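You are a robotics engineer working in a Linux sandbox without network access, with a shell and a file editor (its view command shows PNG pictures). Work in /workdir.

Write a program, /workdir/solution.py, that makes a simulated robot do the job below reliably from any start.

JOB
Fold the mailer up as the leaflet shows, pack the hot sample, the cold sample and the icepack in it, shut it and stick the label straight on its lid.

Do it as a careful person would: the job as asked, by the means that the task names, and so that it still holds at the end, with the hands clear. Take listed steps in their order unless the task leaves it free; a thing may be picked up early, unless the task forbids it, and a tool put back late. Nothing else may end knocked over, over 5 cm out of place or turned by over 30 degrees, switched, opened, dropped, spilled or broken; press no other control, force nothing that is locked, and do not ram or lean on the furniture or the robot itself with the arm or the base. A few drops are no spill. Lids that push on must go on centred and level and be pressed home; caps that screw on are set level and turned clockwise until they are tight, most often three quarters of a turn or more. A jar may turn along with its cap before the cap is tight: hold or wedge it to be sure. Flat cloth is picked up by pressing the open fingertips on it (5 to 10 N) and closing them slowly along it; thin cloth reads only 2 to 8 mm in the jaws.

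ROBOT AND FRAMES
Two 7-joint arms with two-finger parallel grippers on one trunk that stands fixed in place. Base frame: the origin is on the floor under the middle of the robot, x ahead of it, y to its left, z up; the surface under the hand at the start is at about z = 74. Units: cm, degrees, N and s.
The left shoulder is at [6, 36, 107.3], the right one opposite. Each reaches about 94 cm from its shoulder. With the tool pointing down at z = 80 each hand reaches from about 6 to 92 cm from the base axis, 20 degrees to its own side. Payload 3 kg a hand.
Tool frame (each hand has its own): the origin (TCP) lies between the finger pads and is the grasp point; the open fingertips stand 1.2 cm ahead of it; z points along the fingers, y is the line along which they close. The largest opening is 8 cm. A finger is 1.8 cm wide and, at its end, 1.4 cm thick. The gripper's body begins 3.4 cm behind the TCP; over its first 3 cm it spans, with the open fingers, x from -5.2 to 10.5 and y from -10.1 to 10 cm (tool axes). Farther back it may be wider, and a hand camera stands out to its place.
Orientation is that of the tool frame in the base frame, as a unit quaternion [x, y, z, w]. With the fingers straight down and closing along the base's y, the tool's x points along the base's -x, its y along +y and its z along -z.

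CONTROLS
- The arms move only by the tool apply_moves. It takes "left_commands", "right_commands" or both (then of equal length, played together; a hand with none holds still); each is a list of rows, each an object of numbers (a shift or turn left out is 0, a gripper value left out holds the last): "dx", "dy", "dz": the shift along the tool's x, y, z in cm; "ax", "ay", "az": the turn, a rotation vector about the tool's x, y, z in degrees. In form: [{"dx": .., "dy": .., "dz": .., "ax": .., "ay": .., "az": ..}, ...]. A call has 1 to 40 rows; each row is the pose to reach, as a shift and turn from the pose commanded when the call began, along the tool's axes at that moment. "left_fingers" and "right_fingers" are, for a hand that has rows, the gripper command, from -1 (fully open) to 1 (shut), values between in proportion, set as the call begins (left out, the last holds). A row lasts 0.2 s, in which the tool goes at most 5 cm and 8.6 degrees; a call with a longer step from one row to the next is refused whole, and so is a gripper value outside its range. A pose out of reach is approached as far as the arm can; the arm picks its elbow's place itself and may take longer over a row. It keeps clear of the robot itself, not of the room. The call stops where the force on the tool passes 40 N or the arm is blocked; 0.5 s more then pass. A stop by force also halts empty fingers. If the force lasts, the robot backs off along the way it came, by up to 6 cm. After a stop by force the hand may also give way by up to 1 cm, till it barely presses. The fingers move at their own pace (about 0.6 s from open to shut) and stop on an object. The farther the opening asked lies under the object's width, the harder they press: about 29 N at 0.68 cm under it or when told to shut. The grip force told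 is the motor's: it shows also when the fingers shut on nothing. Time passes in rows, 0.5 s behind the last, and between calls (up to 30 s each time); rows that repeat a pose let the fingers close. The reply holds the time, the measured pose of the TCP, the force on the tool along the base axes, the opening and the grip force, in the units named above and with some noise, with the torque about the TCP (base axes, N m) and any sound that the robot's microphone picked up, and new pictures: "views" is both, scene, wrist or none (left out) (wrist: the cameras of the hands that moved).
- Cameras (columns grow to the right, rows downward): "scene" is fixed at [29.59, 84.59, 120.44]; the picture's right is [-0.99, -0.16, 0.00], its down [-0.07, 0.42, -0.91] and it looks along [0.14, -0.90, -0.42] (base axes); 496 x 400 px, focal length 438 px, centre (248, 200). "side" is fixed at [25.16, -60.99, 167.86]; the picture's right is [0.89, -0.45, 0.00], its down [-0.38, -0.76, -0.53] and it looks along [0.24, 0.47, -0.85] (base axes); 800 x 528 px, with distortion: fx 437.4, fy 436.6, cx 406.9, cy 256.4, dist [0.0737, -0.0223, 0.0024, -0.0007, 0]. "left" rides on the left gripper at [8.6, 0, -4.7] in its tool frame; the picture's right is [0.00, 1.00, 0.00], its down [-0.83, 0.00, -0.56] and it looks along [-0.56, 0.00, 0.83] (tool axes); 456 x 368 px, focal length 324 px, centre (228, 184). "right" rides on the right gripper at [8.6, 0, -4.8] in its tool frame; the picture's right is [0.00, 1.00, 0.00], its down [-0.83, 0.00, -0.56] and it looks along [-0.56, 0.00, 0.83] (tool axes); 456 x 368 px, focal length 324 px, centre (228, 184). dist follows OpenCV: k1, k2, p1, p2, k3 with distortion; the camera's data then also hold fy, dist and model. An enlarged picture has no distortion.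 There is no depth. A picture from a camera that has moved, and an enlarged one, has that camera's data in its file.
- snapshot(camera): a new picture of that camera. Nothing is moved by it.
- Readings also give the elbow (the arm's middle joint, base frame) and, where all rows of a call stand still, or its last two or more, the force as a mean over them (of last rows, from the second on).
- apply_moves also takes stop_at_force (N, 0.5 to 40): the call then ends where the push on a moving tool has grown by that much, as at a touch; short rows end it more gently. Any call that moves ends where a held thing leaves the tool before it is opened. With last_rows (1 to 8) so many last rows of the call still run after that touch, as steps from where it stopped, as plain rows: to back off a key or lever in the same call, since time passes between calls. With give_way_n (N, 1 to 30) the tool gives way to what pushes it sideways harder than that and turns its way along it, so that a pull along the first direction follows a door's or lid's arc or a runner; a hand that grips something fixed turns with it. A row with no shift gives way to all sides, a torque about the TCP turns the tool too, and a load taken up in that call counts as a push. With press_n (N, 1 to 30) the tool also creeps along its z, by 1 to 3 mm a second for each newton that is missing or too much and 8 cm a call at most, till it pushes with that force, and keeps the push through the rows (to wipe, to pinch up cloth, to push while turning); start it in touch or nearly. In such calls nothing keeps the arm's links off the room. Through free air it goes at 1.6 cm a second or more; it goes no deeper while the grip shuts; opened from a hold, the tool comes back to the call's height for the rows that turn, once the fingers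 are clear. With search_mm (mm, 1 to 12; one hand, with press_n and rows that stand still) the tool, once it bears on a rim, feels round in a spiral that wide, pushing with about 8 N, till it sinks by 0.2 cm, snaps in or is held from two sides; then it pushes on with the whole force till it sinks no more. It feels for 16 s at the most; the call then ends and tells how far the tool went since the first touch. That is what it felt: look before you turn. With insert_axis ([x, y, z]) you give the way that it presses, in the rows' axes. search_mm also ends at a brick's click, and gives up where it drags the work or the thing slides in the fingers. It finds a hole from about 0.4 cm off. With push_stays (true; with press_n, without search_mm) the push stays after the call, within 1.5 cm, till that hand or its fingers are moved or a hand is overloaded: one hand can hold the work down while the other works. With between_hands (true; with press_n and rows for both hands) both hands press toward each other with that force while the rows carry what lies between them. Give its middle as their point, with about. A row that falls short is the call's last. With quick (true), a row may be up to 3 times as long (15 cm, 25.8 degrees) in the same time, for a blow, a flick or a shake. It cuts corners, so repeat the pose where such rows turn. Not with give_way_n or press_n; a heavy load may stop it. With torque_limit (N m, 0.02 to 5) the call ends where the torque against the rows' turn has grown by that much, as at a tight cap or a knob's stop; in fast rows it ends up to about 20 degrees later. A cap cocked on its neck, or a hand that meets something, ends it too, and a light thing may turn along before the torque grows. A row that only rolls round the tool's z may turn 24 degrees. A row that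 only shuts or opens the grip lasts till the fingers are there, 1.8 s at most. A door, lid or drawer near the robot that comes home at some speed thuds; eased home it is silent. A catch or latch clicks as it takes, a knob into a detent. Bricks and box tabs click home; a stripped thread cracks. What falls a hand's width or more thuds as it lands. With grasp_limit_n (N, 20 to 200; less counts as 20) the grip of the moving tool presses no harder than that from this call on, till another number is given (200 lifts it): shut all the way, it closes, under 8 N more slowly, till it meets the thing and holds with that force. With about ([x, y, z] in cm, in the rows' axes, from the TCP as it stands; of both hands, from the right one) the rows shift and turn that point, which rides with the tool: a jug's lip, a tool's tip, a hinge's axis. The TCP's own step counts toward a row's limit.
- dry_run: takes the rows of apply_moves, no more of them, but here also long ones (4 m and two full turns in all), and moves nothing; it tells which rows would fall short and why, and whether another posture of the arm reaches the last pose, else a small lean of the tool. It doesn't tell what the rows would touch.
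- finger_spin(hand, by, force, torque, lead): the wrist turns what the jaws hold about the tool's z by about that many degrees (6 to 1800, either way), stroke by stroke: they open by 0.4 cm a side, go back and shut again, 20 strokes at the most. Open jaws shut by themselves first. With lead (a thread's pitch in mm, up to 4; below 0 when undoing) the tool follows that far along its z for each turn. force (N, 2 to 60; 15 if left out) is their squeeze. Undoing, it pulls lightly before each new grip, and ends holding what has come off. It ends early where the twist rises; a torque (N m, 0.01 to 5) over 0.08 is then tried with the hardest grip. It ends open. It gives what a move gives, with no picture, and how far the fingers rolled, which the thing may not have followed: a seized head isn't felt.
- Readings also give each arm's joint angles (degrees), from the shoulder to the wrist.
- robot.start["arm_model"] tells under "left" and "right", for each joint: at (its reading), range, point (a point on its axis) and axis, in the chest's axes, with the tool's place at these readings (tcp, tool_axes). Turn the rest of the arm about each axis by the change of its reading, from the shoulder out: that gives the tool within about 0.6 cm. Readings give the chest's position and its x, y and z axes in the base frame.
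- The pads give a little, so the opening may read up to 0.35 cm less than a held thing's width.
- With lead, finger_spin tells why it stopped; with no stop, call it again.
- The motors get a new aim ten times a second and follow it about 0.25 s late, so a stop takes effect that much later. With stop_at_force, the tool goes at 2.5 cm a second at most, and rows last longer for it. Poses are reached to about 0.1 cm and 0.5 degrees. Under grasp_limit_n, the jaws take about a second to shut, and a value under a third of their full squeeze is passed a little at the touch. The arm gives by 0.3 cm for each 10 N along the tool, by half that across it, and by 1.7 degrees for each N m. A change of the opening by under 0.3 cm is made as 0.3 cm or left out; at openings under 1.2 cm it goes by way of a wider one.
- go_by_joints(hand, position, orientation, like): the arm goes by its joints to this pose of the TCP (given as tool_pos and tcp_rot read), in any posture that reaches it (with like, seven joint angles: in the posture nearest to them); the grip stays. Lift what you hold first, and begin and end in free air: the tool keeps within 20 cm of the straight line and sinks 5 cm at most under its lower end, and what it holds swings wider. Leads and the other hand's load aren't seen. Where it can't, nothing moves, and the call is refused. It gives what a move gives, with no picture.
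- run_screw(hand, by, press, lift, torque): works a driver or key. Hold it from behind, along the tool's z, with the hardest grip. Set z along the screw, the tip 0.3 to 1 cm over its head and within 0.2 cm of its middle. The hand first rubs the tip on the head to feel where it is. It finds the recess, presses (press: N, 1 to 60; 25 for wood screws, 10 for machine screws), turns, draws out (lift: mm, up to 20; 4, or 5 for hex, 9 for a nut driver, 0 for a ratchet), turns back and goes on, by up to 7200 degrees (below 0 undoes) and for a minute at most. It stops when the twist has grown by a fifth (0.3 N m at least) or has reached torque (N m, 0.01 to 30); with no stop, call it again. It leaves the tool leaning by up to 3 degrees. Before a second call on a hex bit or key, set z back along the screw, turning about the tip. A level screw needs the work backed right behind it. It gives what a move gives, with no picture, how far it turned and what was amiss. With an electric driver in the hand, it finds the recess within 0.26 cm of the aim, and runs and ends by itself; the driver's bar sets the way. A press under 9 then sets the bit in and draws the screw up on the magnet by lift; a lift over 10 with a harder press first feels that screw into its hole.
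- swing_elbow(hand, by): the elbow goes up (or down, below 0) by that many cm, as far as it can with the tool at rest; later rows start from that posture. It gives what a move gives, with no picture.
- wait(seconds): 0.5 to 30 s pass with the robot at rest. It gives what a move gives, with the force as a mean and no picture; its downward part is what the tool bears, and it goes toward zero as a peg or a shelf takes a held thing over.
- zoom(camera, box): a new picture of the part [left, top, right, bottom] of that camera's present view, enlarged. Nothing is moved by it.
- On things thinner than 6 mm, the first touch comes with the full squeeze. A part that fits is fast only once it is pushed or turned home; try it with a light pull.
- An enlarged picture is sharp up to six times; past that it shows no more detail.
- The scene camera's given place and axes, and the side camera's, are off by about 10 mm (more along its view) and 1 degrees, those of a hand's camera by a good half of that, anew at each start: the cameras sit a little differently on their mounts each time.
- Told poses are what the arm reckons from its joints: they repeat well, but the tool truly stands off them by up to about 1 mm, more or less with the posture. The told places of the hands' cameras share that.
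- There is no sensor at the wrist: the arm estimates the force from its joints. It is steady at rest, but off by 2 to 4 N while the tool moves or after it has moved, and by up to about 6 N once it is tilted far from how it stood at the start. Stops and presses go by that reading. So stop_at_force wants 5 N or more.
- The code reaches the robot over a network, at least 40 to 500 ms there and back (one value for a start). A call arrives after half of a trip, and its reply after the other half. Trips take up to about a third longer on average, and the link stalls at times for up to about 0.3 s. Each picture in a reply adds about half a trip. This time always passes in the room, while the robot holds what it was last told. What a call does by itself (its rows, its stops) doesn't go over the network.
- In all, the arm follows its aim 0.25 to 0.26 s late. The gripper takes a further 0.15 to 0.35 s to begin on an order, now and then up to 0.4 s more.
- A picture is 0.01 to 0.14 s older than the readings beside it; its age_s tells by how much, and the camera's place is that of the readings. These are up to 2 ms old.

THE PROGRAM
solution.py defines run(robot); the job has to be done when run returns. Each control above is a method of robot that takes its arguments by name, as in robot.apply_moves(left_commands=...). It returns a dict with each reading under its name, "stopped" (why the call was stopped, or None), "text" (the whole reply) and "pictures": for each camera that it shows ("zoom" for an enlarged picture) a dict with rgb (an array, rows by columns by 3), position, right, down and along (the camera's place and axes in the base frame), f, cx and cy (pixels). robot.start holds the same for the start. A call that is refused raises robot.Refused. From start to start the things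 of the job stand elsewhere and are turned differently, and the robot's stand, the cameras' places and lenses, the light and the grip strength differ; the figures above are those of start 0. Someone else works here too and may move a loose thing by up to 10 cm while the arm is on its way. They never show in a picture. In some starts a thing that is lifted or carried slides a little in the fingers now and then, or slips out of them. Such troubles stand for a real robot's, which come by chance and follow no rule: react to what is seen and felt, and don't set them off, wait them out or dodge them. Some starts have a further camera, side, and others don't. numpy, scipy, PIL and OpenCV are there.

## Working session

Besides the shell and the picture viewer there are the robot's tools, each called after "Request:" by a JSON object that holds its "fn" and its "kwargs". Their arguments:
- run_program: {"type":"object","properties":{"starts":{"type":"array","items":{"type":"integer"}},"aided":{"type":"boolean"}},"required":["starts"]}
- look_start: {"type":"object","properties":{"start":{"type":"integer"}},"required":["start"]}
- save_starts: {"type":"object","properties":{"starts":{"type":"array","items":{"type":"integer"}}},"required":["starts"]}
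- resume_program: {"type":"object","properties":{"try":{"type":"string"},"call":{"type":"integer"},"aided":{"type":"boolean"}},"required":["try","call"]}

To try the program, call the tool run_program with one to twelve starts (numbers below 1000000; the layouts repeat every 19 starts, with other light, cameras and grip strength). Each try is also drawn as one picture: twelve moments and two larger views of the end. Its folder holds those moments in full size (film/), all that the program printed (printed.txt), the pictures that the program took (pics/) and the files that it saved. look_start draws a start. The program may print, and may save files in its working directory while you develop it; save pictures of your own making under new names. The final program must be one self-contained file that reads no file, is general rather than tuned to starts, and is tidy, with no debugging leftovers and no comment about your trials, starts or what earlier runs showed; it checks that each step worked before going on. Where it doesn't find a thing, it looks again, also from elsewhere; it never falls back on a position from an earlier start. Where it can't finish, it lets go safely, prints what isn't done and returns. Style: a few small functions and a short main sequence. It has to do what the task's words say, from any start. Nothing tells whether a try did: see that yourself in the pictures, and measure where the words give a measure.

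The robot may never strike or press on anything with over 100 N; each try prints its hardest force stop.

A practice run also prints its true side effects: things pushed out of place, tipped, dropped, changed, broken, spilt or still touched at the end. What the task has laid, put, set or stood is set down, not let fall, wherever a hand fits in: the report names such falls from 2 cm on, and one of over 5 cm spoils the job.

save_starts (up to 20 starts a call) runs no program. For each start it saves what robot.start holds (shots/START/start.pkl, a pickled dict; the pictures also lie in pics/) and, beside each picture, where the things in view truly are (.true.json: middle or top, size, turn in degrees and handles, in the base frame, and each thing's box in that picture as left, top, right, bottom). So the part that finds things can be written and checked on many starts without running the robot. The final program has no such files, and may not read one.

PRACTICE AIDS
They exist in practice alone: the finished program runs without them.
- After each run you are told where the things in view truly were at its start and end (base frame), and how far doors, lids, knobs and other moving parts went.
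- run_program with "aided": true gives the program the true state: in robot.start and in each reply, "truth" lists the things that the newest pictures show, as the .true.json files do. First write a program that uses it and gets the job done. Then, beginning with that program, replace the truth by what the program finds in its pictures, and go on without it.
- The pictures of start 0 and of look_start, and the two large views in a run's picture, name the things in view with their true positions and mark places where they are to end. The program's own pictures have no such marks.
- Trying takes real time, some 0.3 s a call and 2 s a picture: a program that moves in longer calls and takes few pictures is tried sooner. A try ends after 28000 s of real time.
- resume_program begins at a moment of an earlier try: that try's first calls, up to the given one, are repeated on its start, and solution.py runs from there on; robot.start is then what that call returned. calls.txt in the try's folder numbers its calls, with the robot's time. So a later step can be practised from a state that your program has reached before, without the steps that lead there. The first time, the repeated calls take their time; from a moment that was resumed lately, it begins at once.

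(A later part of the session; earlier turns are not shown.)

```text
truly, at the start (base frame, cm): mailer middle [41.0, 8.3, 74.1], turned -61.0 degrees; hot sample middle [43.3, 41.9, 75.2], turned -109.0 degrees; mailer inside top [41.4, 8.5, 74.3], turned -61.0 degrees; cold sample middle [50.5, 39.8, 75.2], turned -106.0 degrees; icepack middle [57.7, 37.7, 75.2], turned -103.0 degrees; label middle [46.3, -32.1, 81.5], turned -100.0 degrees; sample tray middle [50.5, 39.8, 74.4], turned -106.0 degrees; mailer right back ear middle [54.9, 1.5, 74.1], turned to 0.0 degrees (shut 90.0, open 0.0); mailer right lid wing middle [62.4, 6.8, 74.1], turned to 0.0 degrees (shut 90.0, open 0.0); mailer left lid wing middle [51.3, 27.1, 74.1], turned to 0.0 degrees (shut 90.0, open 0.0); mailer right outer wall middle [47.5, -3.5, 74.1], turned to -0.0 degrees (shut 90.0, open 0.0); mailer right wall top middle [49.2, -6.6, 74.1], turned to 0.0 degrees (shut 90.0, open 0.0); mailer right inner wall middle [50.8, -9.6, 74.1], turned to 0.0 degrees (shut 90.0, open 0.0); sample box leaflet middle [83.7, -6.0, 87.3], turned -107.0 degrees; mailer back wall middle [49.0, 12.7, 74.1], turned to -0.0 degrees (shut 90.0, open 0.0); mailer lid middle [56.8, 16.9, 74.1], turned to -0.0 degrees (shut 90.0, open 0.0)
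truly, at the end (base frame, cm): mailer middle [47.0, -0.1, 74.1], turned -91.0 degrees; hot sample middle [46.0, -5.5, 75.1], turned -2.0 degrees; cold sample middle [46.0, -0.2, 75.1], turned -1.0 degrees; icepack middle [46.0, 5.0, 75.1], turned 0.0 degrees; label middle [47.2, -1.9, 80.4], turned -91.0 degrees; mailer right wall top middle [46.8, -10.1, 80.5], turned to 85.0 degrees (shut 90.0, open 0.0); mailer left wall top middle [47.1, 9.9, 80.5], turned to 84.3 degrees (shut 90.0, open 0.0); label feeder middle [49.5, -32.6, 77.7], turned -100.0 degrees; mailer right outer wall middle [46.8, -10.4, 77.3], turned to 89.6 degrees (shut 90.0, open 0.0); mailer right lid wing middle [46.9, -8.7, 77.9], turned to 103.1 degrees (shut 90.0, open 0.0); mailer right inner wall middle [46.8, -9.7, 77.4], turned to 94.3 degrees (shut 90.0, open 0.0); mailer left outer wall middle [47.1, 10.3, 77.3], turned to 89.6 degrees (shut 90.0, open 0.0); mailer left front ear middle [43.8, 10.0, 77.2], turned to 89.5 degrees (shut 90.0, open 0.0); mailer left lid wing middle [47.1, 8.6, 77.9], turned to 101.8 degrees (shut 90.0, open 0.0); mailer left inner wall middle [47.1, 9.6, 77.4], turned to 95.0 degrees (shut 90.0, open 0.0); mailer left back ear middle [50.3, 9.9, 77.1], turned to 89.5 degrees (shut 90.0, open 0.0)
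truly, parts that move: mailer right back ear turns from 90 (shut) to 0 (open) degrees: 0 at the start, 0 to 155 on the way, 89.5 at the end; mailer right lid wing turns from 90 (shut) to 0 (open) degrees: 0 at the start, -1 to 172 on the way, 103.1 at the end; mailer left lid wing turns from 90 (shut) to 0 (open) degrees: 0 at the start, -1.2 to 172 on the way, 101.8 at the end; mailer right outer wall turns from 90 (shut) to 0 (open) degrees: -0 at the start, -0.5 to 90.4 on the way, 89.6 at the end; mailer right wall top turns from 90 (shut) to 0 (open) degrees: 0 at the start, 0 to 85 on the way, 85 at the end; mailer right inner wall turns from 90 (shut) to 0 (open) degrees: 0 at the start, 0 to 106 on the way, 94.3 at the end; mailer back wall turns from 90 (shut) to 0 (open) degrees: -0 at the start, -0 to 138.2 on the way, 91.1 at the end; mailer lid turns from 90 (shut) to 0 (open) degrees: -0 at the start, -40 to 91.5 on the way, 91.3 at the end

start 43: the program ran to its end; ended at 485 s after 250 calls; force stops 0; side effects: none; picture: runs/113_start43/film.png
truly, at the start (base frame, cm): mailer middle [48.7, -4.1, 74.1], turned -107.0 degrees; hot sample middle [54.5, 27.4, 75.2], turned 17.0 degrees; mailer inside top [49.1, -4.2, 74.3], turned -107.0 degrees; cold sample middle [52.0, 34.5, 75.2], turned 20.0 degrees; icepack middle [49.4, 41.6, 75.2], turned 23.0 degrees; label middle [58.7, -43.6, 81.5], turned -121.0 degrees; sample tray middle [52.0, 34.5, 74.4], turned 20.0 degrees; mailer right lid wing middle [62.5, -20.4, 74.1], turned to 0.0 degrees (shut 90.0, open 0.0); mailer lid middle [65.9, -9.4, 74.1], turned to -0.0 degrees (shut 90.0, open 0.0); mailer tuck flap middle [74.0, -11.9, 74.1], turned to -0.0 degrees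 (shut 90.0, open 0.0); mailer right back ear middle [53.5, -18.8, 74.1], turned to 0.0 degrees (shut 90.0, open 0.0); mailer left inner wall middle [54.8, 15.4, 74.1], turned to 0.0 degrees (shut 90.0, open 0.0); mailer left front ear middle [43.9, 10.6, 74.1], turned to -0.0 degrees (shut 90.0, open 0.0); mailer back wall middle [57.4, -6.8, 74.1], turned to -0.0 degrees (shut 90.0, open 0.0); mailer left wall top middle [53.7, 12.1, 74.1], turned to 0.0 degrees (shut 90.0, open 0.0); label feeder middle [61.6, -45.3, 77.7], turned -121.0 degrees
truly, at the end (base frame, cm): mailer middle [45.7, 0.6, 74.1], turned -92.0 degrees; hot sample middle [45.8, -5.0, 75.1], turned 1.0 degrees; mailer inside top [46.1, 0.6, 74.3], turned -92.0 degrees; cold sample middle [45.6, 0.3, 75.1], turned -2.0 degrees; icepack middle [45.8, 5.5, 75.1], turned 178.0 degrees; label middle [45.6, -1.5, 80.4], turned -92.0 degrees; mailer left wall top middle [46.0, 10.7, 80.4], turned to 91.4 degrees (shut 90.0, open 0.0); mailer right wall top middle [45.4, -9.4, 80.5], turned to 89.5 degrees (shut 90.0, open 0.0); mailer left outer wall middle [46.0, 11.0, 77.3], turned to 89.6 degrees (shut 90.0, open 0.0); mailer left lid wing middle [46.1, 9.4, 77.9], turned to 100.3 degrees (shut 90.0, open 0.0); mailer left front ear middle [42.7, 10.8, 77.2], turned to 89.5 degrees (shut 90.0, open 0.0); mailer right outer wall middle [45.4, -9.7, 77.3], turned to 89.6 degrees (shut 90.0, open 0.0); mailer left inner wall middle [46.0, 10.3, 77.3], turned to 87.9 degrees (shut 90.0, open 0.0); mailer right lid wing middle [45.5, -8.0, 77.9], turned to 103.2 degrees (shut 90.0, open 0.0); mailer right front ear middle [42.1, -9.3, 77.2], turned to 89.5 degrees (shut 90.0, open 0.0); mailer right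 inner wall middle [45.4, -9.0, 77.4], turned to 89.8 degrees (shut 90.0, open 0.0)
truly, parts that move: mailer right lid wing turns from 90 (shut) to 0 (open) degrees: 0 at the start, -1 to 172 on the way, 103.2 at the end; mailer lid turns from 90 (shut) to 0 (open) degrees: -0 at the start, -40.3 to 91.5 on the way, 91.3 at the end; mailer tuck flap turns from 90 (shut) to 0 (open) degrees: -0 at the start, -0 to 118.7 on the way, 88.2 at the end; mailer right back ear turns from 90 (shut) to 0 (open) degrees: 0 at the start, 0 to 152.2 on the way, 89.5 at the end; mailer left inner wall turns from 90 (shut) to 0 (open) degrees: 0 at the start, 0 to 103.8 on the way, 87.9 at the end; mailer left front ear turns from 90 (shut) to 0 (open) degrees: -0 at the start, -0 to 166.3 on the way, 89.5 at the end; mailer back wall turns from 90 (shut) to 0 (open) degrees: -0 at the start, -0 to 138.4 on the way, 91 at the end; mailer left wall top turns from 90 (shut) to 0 (open) degrees: 0 at the start, 0 to 99.4 on the way, 91.4 at the end

start 44: the program ran to its end; ended at 505 s after 252 calls; force stops 1, the hardest at 40 N; side effects: none; picture: runs/113_start44/film.png
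truly, at the start (base frame, cm): mailer middle [49.0, -3.7, 74.1], turned -80.0 degrees; hot sample middle [56.5, 39.3, 75.2], turned 95.0 degrees; mailer inside top [49.4, -3.6, 74.3], turned -80.0 degrees; cold sample middle [49.1, 38.2, 75.2], turned 98.0 degrees; icepack middle [41.7, 37.1, 75.2], turned 101.0 degrees; label middle [63.1, -39.0, 81.5], turned -88.0 degrees; mailer right outer wall middle [51.3, -17.0, 74.1], turned to -0.0 degrees (shut 90.0, open 0.0); mailer right wall top middle [51.9, -20.5, 74.1], turned to 0.0 degrees (shut 90.0, open 0.0); mailer right back ear middle [59.9, -14.6, 74.1], turned to 0.0 degrees (shut 90.0, open 0.0); mailer right inner wall middle [52.5, -23.8, 74.1], turned to 0.0 degrees (shut 90.0, open 0.0); mailer right front ear middle [42.3, -17.7, 74.1], turned to -0.0 degrees (shut 90.0, open 0.0); mailer back wall middle [57.9, -2.2, 74.1], turned to -0.0 degrees (shut 90.0, open 0.0); mailer front wall middle [40.1, -5.3, 74.1], turned to 0.0 degrees (shut 90.0, open 0.0); sample tray middle [49.1, 38.2, 74.4], turned 98.0 degrees; mailer right lid wing middle [68.7, -12.0, 74.1], turned to 0.0 degrees (shut 90.0, open 0.0); mailer lid middle [66.7, -0.7, 74.1], turned to -0.0 degrees (shut 90.0, open 0.0)
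truly, at the end (base frame, cm): mailer middle [46.2, 0.8, 74.1], turned -91.0 degrees; hot sample middle [46.2, -4.5, 75.1], turned 179.0 degrees; mailer inside top [46.6, 0.8, 74.3], turned -91.0 degrees; cold sample middle [46.1, 0.4, 75.1], turned 179.0 degrees; icepack middle [45.9, 5.6, 75.1], turned 179.0 degrees; label middle [46.1, -1.0, 80.4], turned -86.0 degrees; mailer left wall top middle [46.5, 10.8, 80.5], turned to 82.9 degrees (shut 90.0, open 0.0); mailer right wall top middle [46.0, -9.3, 80.5], turned to 84.1 degrees (shut 90.0, open 0.0); mailer left outer wall middle [46.5, 11.1, 77.3], turned to 89.6 degrees (shut 90.0, open 0.0); mailer left lid wing middle [46.5, 9.5, 77.9], turned to 100.9 degrees (shut 90.0, open 0.0); mailer left front ear middle [43.1, 10.9, 77.2], turned to 89.5 degrees (shut 90.0, open 0.0); mailer left inner wall middle [46.4, 10.4, 77.4], turned to 96.4 degrees (shut 90.0, open 0.0); mailer right outer wall middle [46.0, -9.6, 77.3], turned to 89.6 degrees (shut 90.0, open 0.0); mailer right lid wing middle [46.1, -7.9, 77.9], turned to 103.1 degrees (shut 90.0, open 0.0); mailer right inner wall middle [46.0, -8.9, 77.4], turned to 95.2 degrees (shut 90.0, open 0.0); mailer right front ear middle [42.7, -9.2, 77.2], turned to 89.5 degrees (shut 90.0, open 0.0)
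truly, parts that move: mailer right outer wall turns from 90 (shut) to 0 (open) degrees: -0 at the start, -1 to 90.4 on the way, 89.6 at the end; mailer right wall top turns from 90 (shut) to 0 (open) degrees: 0 at the start, 0 to 99.4 on the way, 84.1 at the end; mailer right back ear turns from 90 (shut) to 0 (open) degrees: 0 at the start, 0 to 154.8 on the way, 89.5 at the end; mailer right inner wall turns from 90 (shut) to 0 (open) degrees: 0 at the start, 0 to 108.1 on the way, 95.2 at the end; mailer right front ear turns from 90 (shut) to 0 (open) degrees: -0 at the start, -0 to 157.6 on the way, 89.5 at the end; mailer back wall turns from 90 (shut) to 0 (open) degrees: -0 at the start, -0 to 138.1 on the way, 90.8 at the end; mailer front wall turns from 90 (shut) to 0 (open) degrees: 0 at the start, 0 to 92.3 on the way, 89.3 at the end; mailer right lid wing turns from 90 (shut) to 0 (open) degrees: 0 at the start, -1.1 to 172 on the way, 103.1 at the end
Could not press the label on: the label does not lie straight on the lid. Not done: press the label on.

start 45: the program ran to its end; ended at 490 s after 252 calls; force stops 0; side effects: none; picture: runs/113_start45/film.png
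truly, at the start (base frame, cm): mailer middle [51.4, -0.5, 74.1], turned -23.0 degrees; hot sample middle [43.2, 47.7, 75.2], turned -141.0 degrees; mailer inside top [51.6, -0.2, 74.3], turned -23.0 degrees; cold sample middle [48.2, 42.1, 75.2], turned -138.0 degrees; icepack middle [53.2, 36.5, 75.2], turned -135.0 degrees; label middle [57.3, -32.7, 81.5], turned -103.0 degrees; mailer front wall middle [48.0, -8.9, 74.1], turned to 0.0 degrees (shut 90.0, open 0.0); mailer left front ear middle [36.4, -3.9, 74.1], turned to -0.0 degrees (shut 90.0, open 0.0); sample tray middle [48.2, 42.1, 74.4], turned -138.0 degrees; mailer left outer wall middle [39.0, 4.7, 74.1], turned to -0.0 degrees (shut 90.0, open 0.0); mailer back wall middle [55.0, 7.8, 74.1], turned to -0.0 degrees (shut 90.0, open 0.0); mailer right front ear middle [59.6, -13.6, 74.1], turned to -0.0 degrees (shut 90.0, open 0.0); mailer right outer wall middle [63.9, -5.8, 74.1], turned to -0.0 degrees (shut 90.0, open 0.0); mailer left wall top middle [35.8, 6.0, 74.1], turned to 0.0 degrees (shut 90.0, open 0.0); mailer left back ear middle [43.3, 12.6, 74.1], turned to 0.0 degrees (shut 90.0, open 0.0); mailer right wall top middle [67.1, -7.1, 74.1], turned to 0.0 degrees (shut 90.0, open 0.0)
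truly, at the end (base frame, cm): mailer middle [46.2, 0.3, 74.1], turned -91.0 degrees; hot sample middle [45.8, -5.0, 75.1], turned -1.0 degrees; mailer inside top [46.6, 0.3, 74.3], turned -91.0 degrees; cold sample middle [46.0, -0.2, 75.1], turned 0.0 degrees; icepack middle [45.6, 4.9, 75.1], turned 1.0 degrees; label middle [46.7, -1.8, 80.4], turned -91.0 degrees; mailer left wall top middle [46.3, 10.3, 80.5], turned to 82.3 degrees (shut 90.0, open 0.0); mailer right wall top middle [46.0, -9.7, 80.5], turned to 83.1 degrees (shut 90.0, open 0.0); mailer left outer wall middle [46.3, 10.6, 77.3], turned to 89.6 degrees (shut 90.0, open 0.0); mailer left lid wing middle [46.4, 9.1, 77.9], turned to 100.2 degrees (shut 90.0, open 0.0); mailer left front ear middle [43.0, 10.4, 77.2], turned to 89.5 degrees (shut 90.0, open 0.0); mailer left inner wall middle [46.3, 9.9, 77.4], turned to 97.0 degrees (shut 90.0, open 0.0); mailer right outer wall middle [46.0, -10.1, 77.3], turned to 89.6 degrees (shut 90.0, open 0.0); mailer right front ear middle [42.7, -9.7, 77.2], turned to 89.5 degrees (shut 90.0, open 0.0); mailer right lid wing middle [46.1, -8.4, 77.9], turned to 103.2 degrees (shut 90.0, open 0.0); mailer right inner wall middle [46.0, -9.3, 77.4], turned to 96.2 degrees (shut 90.0, open 0.0)
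truly, parts that move: mailer front wall turns from 90 (shut) to 0 (open) degrees: 0 at the start, 0 to 92.3 on the way, 89.3 at the end; mailer left front ear turns from 90 (shut) to 0 (open) degrees: -0 at the start, -0 to 169.5 on the way, 89.5 at the end; mailer left outer wall turns from 90 (shut) to 0 (open) degrees: -0 at the start, -3.3 to 90.4 on the way, 89.6 at the end; mailer back wall turns from 90 (shut) to 0 (open) degrees: -0 at the start, -0 to 138.1 on the way, 91.1 at the end; mailer right front ear turns from 90 (shut) to 0 (open) degrees: -0 at the start, -0 to 157.9 on the way, 89.5 at the end; mailer right outer wall turns from 90 (shut) to 0 (open) degrees: -0 at the start, -0.7 to 90.4 on the way, 89.6 at the end; mailer left wall top turns from 90 (shut) to 0 (open) degrees: 0 at the start, 0 to 99.3 on the way, 82.3 at the end; mailer left back ear turns from 90 (shut) to 0 (open) degrees: 0 at the start, -0.2 to 160.7 on the way, 89.5 at the end

start 51: the program ran to its end; ended at 498 s after 264 calls; force stops 1, the hardest at 40 N; side effects: none; picture: runs/113_start51/film.png
truly, at the start (base frame, cm): mailer middle [52.7, -5.1, 74.1], turned -69.0 degrees; hot sample middle [59.3, 24.1, 75.2], turned 35.0 degrees; mailer inside top [53.1, -5.0, 74.3], turned -69.0 degrees; cold sample middle [54.7, 30.0, 75.2], turned 38.0 degrees; icepack middle [50.1, 35.9, 75.2], turned 41.0 degrees; label middle [62.8, -41.4, 81.5], turned -98.0 degrees; sample tray middle [54.7, 30.0, 74.4], turned 38.0 degrees; mailer left inner wall middle [45.4, 13.9, 74.1], turned to 0.0 degrees (shut 90.0, open 0.0); mailer left back ear middle [56.5, 9.8, 74.1], turned to 0.0 degrees (shut 90.0, open 0.0); mailer left wall top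 middle [46.6, 10.7, 74.1], turned to 0.0 degrees (shut 90.0, open 0.0); mailer left lid wing middle [65.4, 12.0, 74.1], turned to 0.0 degrees (shut 90.0, open 0.0); mailer left outer wall middle [47.9, 7.5, 74.1], turned to -0.0 degrees (shut 90.0, open 0.0); mailer right wall top middle [58.7, -21.0, 74.1], turned to 0.0 degrees (shut 90.0, open 0.0); mailer right inner wall middle [60.0, -24.2, 74.1], turned to 0.0 degrees (shut 90.0, open 0.0); mailer right outer wall middle [57.5, -17.8, 74.1], turned to -0.0 degrees (shut 90.0, open 0.0); mailer right front ear middle [48.9, -20.1, 74.1], turned to -0.0 degrees (shut 90.0, open 0.0)
truly, at the end (base frame, cm): mailer middle [46.5, -1.6, 74.1], turned -89.0 degrees; hot sample middle [47.7, -6.4, 75.1], turned -178.0 degrees; mailer inside top [46.9, -1.6, 74.3], turned -89.0 degrees; cold sample middle [47.5, -1.6, 75.1], turned -180.0 degrees; icepack middle [46.9, 3.8, 75.1], turned -179.0 degrees; label middle [46.6, -3.6, 80.4], turned -89.0 degrees; mailer right wall top middle [46.7, -11.6, 80.5], turned to 81.1 degrees (shut 90.0, open 0.0); mailer left wall top middle [46.3, 8.4, 80.5], turned to 81.6 degrees (shut 90.0, open 0.0); mailer right outer wall middle [46.7, -12.0, 77.3], turned to 89.6 degrees (shut 90.0, open 0.0); mailer right front ear middle [43.4, -11.7, 77.2], turned to 89.5 degrees (shut 90.0, open 0.0); mailer left outer wall middle [46.3, 8.7, 77.3], turned to 89.6 degrees (shut 90.0, open 0.0); mailer right inner wall middle [46.7, -11.3, 77.5], turned to 98.2 degrees (shut 90.0, open 0.0); mailer right lid wing middle [46.7, -10.3, 77.9], turned to 103.1 degrees (shut 90.0, open 0.0); mailer left lid wing middle [46.5, 7.2, 77.9], turned to 100.3 degrees (shut 90.0, open 0.0);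 mailer left inner wall middle [46.3, 8.0, 77.4], turned to 97.7 degrees (shut 90.0, open 0.0); mailer left front ear middle [43.0, 8.3, 77.2], turned to 89.5 degrees (shut 90.0, open 0.0)
truly, parts that move: mailer left inner wall turns from 90 (shut) to 0 (open) degrees: 0 at the start, 0 to 108.7 on the way, 97.7 at the end; mailer left back ear turns from 90 (shut) to 0 (open) degrees: 0 at the start, -0.3 to 160.4 on the way, 89.5 at the end; mailer left wall top turns from 90 (shut) to 0 (open) degrees: 0 at the start, 0 to 99.4 on the way, 81.6 at the end; mailer left lid wing turns from 90 (shut) to 0 (open) degrees: 0 at the start, -1.2 to 172 on the way, 100.3 at the end; mailer left outer wall turns from 90 (shut) to 0 (open) degrees: -0 at the start, -3.2 to 90.4 on the way, 89.6 at the end; mailer right wall top turns from 90 (shut) to 0 (open) degrees: 0 at the start, 0 to 99.5 on the way, 81.1 at the end; mailer right inner wall turns from 90 (shut) to 0 (open) degrees: 0 at the start, 0 to 109.9 on the way, 98.2 at the end; mailer right outer wall turns from 90 (shut) to 0 (open) degrees: -0 at the start, -0.7 to 90.4 on the way, 89.6 at the end

start 52: the program ran to its end; ended at 487 s after 250 calls; force stops 0; side effects: none; picture: runs/113_start52/film.png
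truly, at the start (base frame, cm): mailer middle [40.0, -7.4, 74.1], turned -104.0 degrees; hot sample middle [43.0, 31.6, 75.2], turned -134.0 degrees; mailer inside top [40.4, -7.5, 74.3], turned -104.0 degrees; cold sample middle [48.6, 26.7, 75.2], turned -131.0 degrees; icepack middle [54.3, 21.8, 75.2], turned -128.0 degrees; label middle [53.4, -43.9, 81.5], turned -106.0 degrees; mailer lid middle [57.4, -11.9, 74.1], turned to -0.0 degrees (shut 90.0, open 0.0); mailer tuck flap middle [65.6, -14.0, 74.1], turned to -0.0 degrees (shut 90.0, open 0.0); mailer right lid wing middle [54.5, -23.1, 74.1], turned to 0.0 degrees (shut 90.0, open 0.0); sample box leaflet middle [82.6, -12.0, 87.3], turned -93.0 degrees; mailer back wall middle [48.8, -9.7, 74.1], turned to -0.0 degrees (shut 90.0, open 0.0); sample tray middle [48.6, 26.7, 74.4], turned -131.0 degrees; mailer left lid wing middle [60.3, -0.7, 74.1], turned to 0.0 degrees (shut 90.0, open 0.0); mailer right back ear middle [45.5, -21.9, 74.1], turned to 0.0 degrees (shut 90.0, open 0.0); mailer left back ear middle [51.8, 2.6, 74.1], turned to 0.0 degrees (shut 90.0, open 0.0); mailer left inner wall middle [45.1, 12.3, 74.1], turned to 0.0 degrees (shut 90.0, open 0.0)
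truly, at the end (base frame, cm): mailer middle [46.0, -4.9, 74.1], turned -91.0 degrees; hot sample middle [45.6, -10.1, 75.1], turned 0.0 degrees; mailer inside top [46.4, -4.9, 74.3], turned -91.0 degrees; cold sample middle [45.7, -4.9, 75.1], turned -2.0 degrees; icepack middle [45.5, 0.4, 75.1], turned 0.0 degrees; label middle [46.0, -7.0, 80.4], turned -92.0 degrees; mailer left wall top middle [46.3, 5.1, 80.5], turned to 83.5 degrees (shut 90.0, open 0.0); mailer right wall top middle [45.8, -14.9, 80.5], turned to 83.3 degrees (shut 90.0, open 0.0); mailer left outer wall middle [46.3, 5.4, 77.3], turned to 89.6 degrees (shut 90.0, open 0.0); mailer right outer wall middle [45.8, -15.3, 77.3], turned to 89.6 degrees (shut 90.0, open 0.0); mailer left lid wing middle [46.3, 3.9, 77.9], turned to 100.6 degrees (shut 90.0, open 0.0); mailer left front ear middle [42.9, 5.2, 77.2], turned to 89.5 degrees (shut 90.0, open 0.0); mailer left inner wall middle [46.2, 4.7, 77.4], turned to 95.8 degrees (shut 90.0, open 0.0); mailer right lid wing middle [45.9, -13.6, 77.9], turned to 103.1 degrees (shut 90.0, open 0.0); mailer right inner wall middle [45.8, -14.5, 77.4], turned to 96.0 degrees (shut 90.0, open 0.0); mailer right front ear middle [42.5, -14.8, 77.2], turned to 89.5 degrees (shut 90.0, open 0.0)
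truly, parts that move: mailer lid turns from 90 (shut) to 0 (open) degrees: -0 at the start, -39.7 to 91.5 on the way, 91.5 at the end; mailer tuck flap turns from 90 (shut) to 0 (open) degrees: -0 at the start, -0.1 to 118.5 on the way, 88.1 at the end; mailer right lid wing turns from 90 (shut) to 0 (open) degrees: 0 at the start, -0.4 to 172 on the way, 103.1 at the end; mailer back wall turns from 90 (shut) to 0 (open) degrees: -0 at the start, -0 to 138.2 on the way, 90.8 at the end; mailer left lid wing turns from 90 (shut) to 0 (open) degrees: 0 at the start, -1.1 to 172 on the way, 100.6 at the end; mailer right back ear turns from 90 (shut) to 0 (open) degrees: 0 at the start, 0 to 155.7 on the way, 89.5 at the end; mailer left back ear turns from 90 (shut) to 0 (open) degrees: 0 at the start, -0.3 to 160.7 on the way, 89.5 at the end; mailer left inner wall turns from 90 (shut) to 0 (open) degrees: 0 at the start, 0 to 107.6 on the way, 95.8 at the end

start 53: the program ran to its end; ended at 523 s after 250 calls; force stops 0; side effects: none; picture: runs/113_start53/film.png
truly, at the start (base frame, cm): mailer middle [43.7, 0.5, 74.1], turned -111.0 degrees; hot sample middle [45.9, 49.1, 75.2], turned -140.0 degrees; mailer inside top [44.1, 0.3, 74.3], turned -111.0 degrees; cold sample middle [51.0, 43.6, 75.2], turned -137.0 degrees; icepack middle [56.2, 38.2, 75.2], turned -134.0 degrees; label middle [54.4, -31.8, 81.5], turned -115.0 degrees; sample tray middle [51.0, 43.6, 74.4], turned -137.0 degrees; mailer left inner wall middle [51.0, 19.5, 74.1], turned to 0.0 degrees (shut 90.0, open 0.0); mailer right back ear middle [47.5, -14.5, 74.1], turned to 0.0 degrees (shut 90.0, open 0.0); mailer back wall middle [52.1, -2.8, 74.1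], turned to -0.0 degrees (shut 90.0, open 0.0); mailer right lid wing middle [56.4, -16.7, 74.1], turned to 0.0 degrees (shut 90.0, open 0.0); mailer lid middle [60.4, -6.0, 74.1], turned to -0.0 degrees (shut 90.0, open 0.0); mailer left wall top middle [49.8, 16.3, 74.1], turned to 0.0 degrees (shut 90.0, open 0.0); mailer left front ear middle [39.9, 15.5, 74.1], turned to -0.0 degrees (shut 90.0, open 0.0); mailer right outer wall middle [38.8, -12.1, 74.1], turned to -0.0 degrees (shut 90.0, open 0.0); mailer left outer wall middle [48.5, 13.1, 74.1], turned to -0.0 degrees (shut 90.0, open 0.0)
truly, at the end (base frame, cm): mailer middle [46.0, 0.7, 74.1], turned -90.0 degrees; hot sample middle [46.1, -4.5, 75.1], turned 1.0 degrees; mailer inside top [46.4, 0.7, 74.3], turned -90.0 degrees; cold sample middle [46.1, 0.4, 75.1], turned 1.0 degrees; icepack middle [45.9, 5.5, 75.1], turned 0.0 degrees; label middle [46.1, -1.4, 80.4], turned -90.0 degrees; mailer left wall top middle [45.9, 10.7, 80.5], turned to 89.5 degrees (shut 90.0, open 0.0); mailer right wall top middle [46.1, -9.3, 80.5], turned to 87.0 degrees (shut 90.0, open 0.0); mailer left outer wall middle [45.9, 11.0, 77.3], turned to 89.6 degrees (shut 90.0, open 0.0); mailer left lid wing middle [46.0, 9.4, 77.9], turned to 101.4 degrees (shut 90.0, open 0.0); mailer left front ear middle [42.6, 10.7, 77.2], turned to 89.5 degrees (shut 90.0, open 0.0); mailer left inner wall middle [45.9, 10.3, 77.4], turned to 89.8 degrees (shut 90.0, open 0.0); mailer right outer wall middle [46.1, -9.7, 77.3], turned to 89.6 degrees (shut 90.0, open 0.0); mailer right front ear middle [42.8, -9.3, 77.2], turned to 89.5 degrees (shut 90.0, open 0.0); mailer right lid wing middle [46.2, -8.0, 77.9], turned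 to 103.2 degrees (shut 90.0, open 0.0); mailer right inner wall middle [46.1, -8.9, 77.4], turned to 92.4 degrees (shut 90.0, open 0.0)
truly, parts that move: mailer left inner wall turns from 90 (shut) to 0 (open) degrees: 0 at the start, 0 to 105.7 on the way, 89.8 at the end; mailer right back ear turns from 90 (shut) to 0 (open) degrees: 0 at the start, 0 to 154.4 on the way, 89.5 at the end; mailer back wall turns from 90 (shut) to 0 (open) degrees: -0 at the start, -0 to 138.1 on the way, 90.8 at the end; mailer right lid wing turns from 90 (shut) to 0 (open) degrees: 0 at the start, -0.8 to 172 on the way, 103.2 at the end; mailer lid turns from 90 (shut) to 0 (open) degrees: -0 at the start, -39.9 to 91.5 on the way, 91.5 at the end; mailer left wall top turns from 90 (shut) to 0 (open) degrees: 0 at the start, 0 to 98.9 on the way, 89.5 at the end; mailer left front ear turns from 90 (shut) to 0 (open) degrees: -0 at the start, -0 to 166.8 on the way, 89.5 at the end; mailer right outer wall turns from 90 (shut) to 0 (open) degrees: -0 at the start, -0.8 to 90.4 on the way, 89.6 at the end

start 55: the program ran to its end; ended at 483 s after 250 calls; force stops 0; side effects: none; picture: runs/113_start55/film.png
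truly, at the start (base frame, cm): mailer middle [47.1, -7.4, 74.1], turned -76.0 degrees; hot sample middle [48.4, 36.2, 75.2], turned -140.0 degrees; mailer inside top [47.5, -7.3, 74.3], turned -76.0 degrees; cold sample middle [53.5, 30.7, 75.2], turned -137.0 degrees; icepack middle [58.6, 25.2, 75.2], turned -134.0 degrees; label middle [53.2, -39.8, 81.5], turned -81.0 degrees; sample tray middle [53.5, 30.7, 74.4], turned -137.0 degrees; label feeder middle [56.4, -39.3, 77.7], turned -81.0 degrees; mailer right back ear middle [58.8, -17.5, 74.1], turned to 0.0 degrees (shut 90.0, open 0.0); mailer right lid wing middle [67.3, -14.3, 74.1], turned to 0.0 degrees (shut 90.0, open 0.0); mailer right inner wall middle [52.0, -27.2, 74.1], turned to 0.0 degrees (shut 90.0, open 0.0); mailer left lid wing middle [61.8, 8.1, 74.1], turned to 0.0 degrees (shut 90.0, open 0.0); mailer right wall top middle [51.2, -23.9, 74.1], turned to 0.0 degrees (shut 90.0, open 0.0); mailer right outer wall middle [50.3, -20.5, 74.1], turned to -0.0 degrees (shut 90.0, open 0.0); sample box leaflet middle [87.0, -10.8, 87.3], turned -99.0 degrees; mailer left back ear middle [52.7, 7.0, 74.1], turned to 0.0 degrees (shut 90.0, open 0.0)
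truly, at the end (base frame, cm): mailer middle [45.7, -0.8, 74.1], turned -92.0 degrees; hot sample middle [45.5, -5.8, 75.1], turned -2.0 degrees; mailer inside top [46.1, -0.9, 74.3], turned -92.0 degrees; cold sample middle [45.7, -0.6, 75.1], turned -2.0 degrees; icepack middle [45.6, 4.6, 75.1], turned -2.0 degrees; label middle [45.5, -2.7, 80.4], turned -92.0 degrees; mailer right wall top middle [45.4, -10.9, 80.5], turned to 84.4 degrees (shut 90.0, open 0.0); mailer left wall top middle [46.1, 9.2, 80.5], turned to 83.0 degrees (shut 90.0, open 0.0); mailer right outer wall middle [45.3, -11.2, 77.3], turned to 89.6 degrees (shut 90.0, open 0.0); mailer right lid wing middle [45.5, -9.5, 77.9], turned to 103.1 degrees (shut 90.0, open 0.0); mailer right inner wall middle [45.4, -10.5, 77.4], turned to 94.9 degrees (shut 90.0, open 0.0); mailer right front ear middle [42.1, -10.7, 77.2], turned to 89.5 degrees (shut 90.0, open 0.0); mailer left outer wall middle [46.1, 9.5, 77.3], turned to 89.6 degrees (shut 90.0, open 0.0); mailer left front ear middle [42.8, 9.3, 77.2], turned to 89.5 degrees (shut 90.0, open 0.0); mailer left lid wing middle [46.1, 7.9, 77.9], turned to 100.7 degrees (shut 90.0, open 0.0); mailer left inner wall middle [46.1, 8.8, 77.4], turned to 96.3 degrees (shut 90.0, open 0.0)
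truly, parts that move: mailer right back ear turns from 90 (shut) to 0 (open) degrees: 0 at the start, 0 to 156.5 on the way, 89.5 at the end; mailer right lid wing turns from 90 (shut) to 0 (open) degrees: 0 at the start, -0.8 to 172 on the way, 103.1 at the end; mailer right inner wall turns from 90 (shut) to 0 (open) degrees: 0 at the start, 0 to 106.4 on the way, 94.9 at the end; mailer left lid wing turns from 90 (shut) to 0 (open) degrees: 0 at the start, -0.9 to 172 on the way, 100.7 at the end; mailer right wall top turns from 90 (shut) to 0 (open) degrees: 0 at the start, 0 to 99.5 on the way, 84.4 at the end; mailer right outer wall turns from 90 (shut) to 0 (open) degrees: -0 at the start, -1.3 to 90.4 on the way, 89.6 at the end; mailer left back ear turns from 90 (shut) to 0 (open) degrees: 0 at the start, -0.3 to 159.4 on the way, 89.5 at the end; mailer left inner wall turns from 90 (shut) to 0 (open) degrees: 0 at the start, 0 to 109.4 on the way, 96.3 at the end

start 56: the program ran to its end; ended at 498 s after 249 calls; force stops 0; side effects: none; picture: runs/113_start56/film.png
truly, at the start (base frame, cm): mailer middle [53.5, -0.5, 74.1], turned -52.0 degrees; hot sample middle [67.1, 30.3, 75.2], turned 14.0 degrees; mailer inside top [53.8, -0.3, 74.3], turned -52.0 degrees; cold sample middle [64.9, 37.5, 75.2], turned 17.0 degrees; icepack middle [62.8, 44.7, 75.2], turned 20.0 degrees; label middle [63.4, -36.2, 81.5], turned -113.0 degrees; mailer front wall middle [46.3, -6.1, 74.1], turned to 0.0 degrees (shut 90.0, open 0.0); mailer right front ear middle [54.1, -16.0, 74.1], turned to -0.0 degrees (shut 90.0, open 0.0); mailer left front ear middle [38.7, 4.0, 74.1], turned to -0.0 degrees (shut 90.0, open 0.0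); mailer right outer wall middle [61.7, -11.2, 74.1], turned to -0.0 degrees (shut 90.0, open 0.0); mailer left outer wall middle [45.2, 10.1, 74.1], turned to -0.0 degrees (shut 90.0, open 0.0); mailer back wall middle [60.7, 5.0, 74.1], turned to -0.0 degrees (shut 90.0, open 0.0); mailer right wall top middle [63.8, -14.0, 74.1], turned to 0.0 degrees (shut 90.0, open 0.0); mailer left wall top middle [43.1, 12.9, 74.1], turned to 0.0 degrees (shut 90.0, open 0.0); mailer right back ear middle [68.2, -5.1, 74.1], turned to 0.0 degrees (shut 90.0, open 0.0); mailer right inner wall middle [65.9, -16.7, 74.1], turned to 0.0 degrees (shut 90.0, open 0.0)
truly, at the end (base frame, cm): mailer middle [45.7, 0.4, 74.1], turned -91.0 degrees; hot sample middle [45.3, -5.0, 75.1], turned 0.0 degrees; mailer inside top [46.1, 0.4, 74.3], turned -91.0 degrees; cold sample middle [45.8, 0.2, 75.1], turned 0.0 degrees; icepack middle [45.4, 5.3, 75.1], turned 1.0 degrees; label middle [45.9, -1.3, 80.4], turned -89.0 degrees; mailer left wall top middle [45.8, 10.4, 80.5], turned to 81.9 degrees (shut 90.0, open 0.0); mailer right wall top middle [45.6, -9.7, 80.5], turned to 81.1 degrees (shut 90.0, open 0.0); mailer left outer wall middle [45.8, 10.7, 77.3], turned to 89.6 degrees (shut 90.0, open 0.0); mailer right outer wall middle [45.6, -10.0, 77.3], turned to 89.6 degrees (shut 90.0, open 0.0); mailer left lid wing middle [45.9, 9.1, 77.9], turned to 101.2 degrees (shut 90.0, open 0.0); mailer left inner wall middle [45.8, 10.0, 77.4], turned to 97.4 degrees (shut 90.0, open 0.0); mailer left front ear middle [42.5, 10.4, 77.2], turned to 89.5 degrees (shut 90.0, open 0.0); mailer right inner wall middle [45.6, -9.3, 77.5], turned to 98.2 degrees (shut 90.0, open 0.0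); mailer right lid wing middle [45.7, -8.3, 77.9], turned to 103.2 degrees (shut 90.0, open 0.0); mailer right front ear middle [42.3, -9.6, 77.2], turned to 89.5 degrees (shut 90.0, open 0.0)
truly, parts that move: mailer front wall turns from 90 (shut) to 0 (open) degrees: 0 at the start, 0 to 92.3 on the way, 89.3 at the end; mailer right front ear turns from 90 (shut) to 0 (open) degrees: -0 at the start, -0 to 158.2 on the way, 89.5 at the end; mailer left front ear turns from 90 (shut) to 0 (open) degrees: -0 at the start, -0 to 168.2 on the way, 89.5 at the end; mailer right outer wall turns from 90 (shut) to 0 (open) degrees: -0 at the start, -0.8 to 90.4 on the way, 89.6 at the end; mailer left outer wall turns from 90 (shut) to 0 (open) degrees: -0 at the start, -3 to 90.4 on the way, 89.6 at the end; mailer back wall turns from 90 (shut) to 0 (open) degrees: -0 at the start, -0 to 138 on the way, 90.8 at the end; mailer right wall top turns from 90 (shut) to 0 (open) degrees: 0 at the start, 0 to 99.3 on the way, 81.1 at the end; mailer left wall top turns from 90 (shut) to 0 (open) degrees: 0 at the start, 0 to 99.2 on the way, 81.9 at the end
```

```bash
cd /workdir; ls; ls runs | tail -20; ls runs/113_start41 runs/113_start41/pics | head -80; cat runs/113_start41/printed.txt
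```

```text
__pycache__
dev
dump.py
pics
runs
shots
solution.py
start0
111_start35
111_start37
112_start20
112_start21
112_start26
112_start29
112_start31
112_start4
113_start38
113_start39
113_start41
113_start42
113_start43
113_start44
113_start45
113_start51
113_start52
113_start53
113_start55
113_start56
runs/113_start41:
calls.txt
film
film.png
pics
printed.txt
solution.py

runs/113_start41/pics:
000_left.json
000_left.png
000_right.json
000_right.png
000_scene.json
000_scene.png
000_side.json
000_side.png
002_left.json
002_left.png
003_right.json
003_right.png
006_left.json
006_left.png
007_right.json
007_right.png
011_left.json
011_left.png
012_right.json
012_right.png
020_left.json
020_left.png
021_right.json
021_right.png
024_left.json
024_left.png
025_right.json
025_right.png
153_left.json
153_left.png
155_left.json
155_left.png
163_left.json
163_left.png
165_left.json
165_left.png
168_left.json
168_left.png
175_left.json
175_left.png
178_left.json
178_left.png
180_left.json
180_left.png
188_left.json
188_left.png
190_left.json
190_left.png
192_left.json
192_left.png
Could not pack the hot sample: the fingers did not get down beside the hot sample. Not done: pack the hot sample, pack the cold sample, pack the icepack, crease the wings, bend the lid forward, shut the lid, peel off the label, stick the label on, press the label on.
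```

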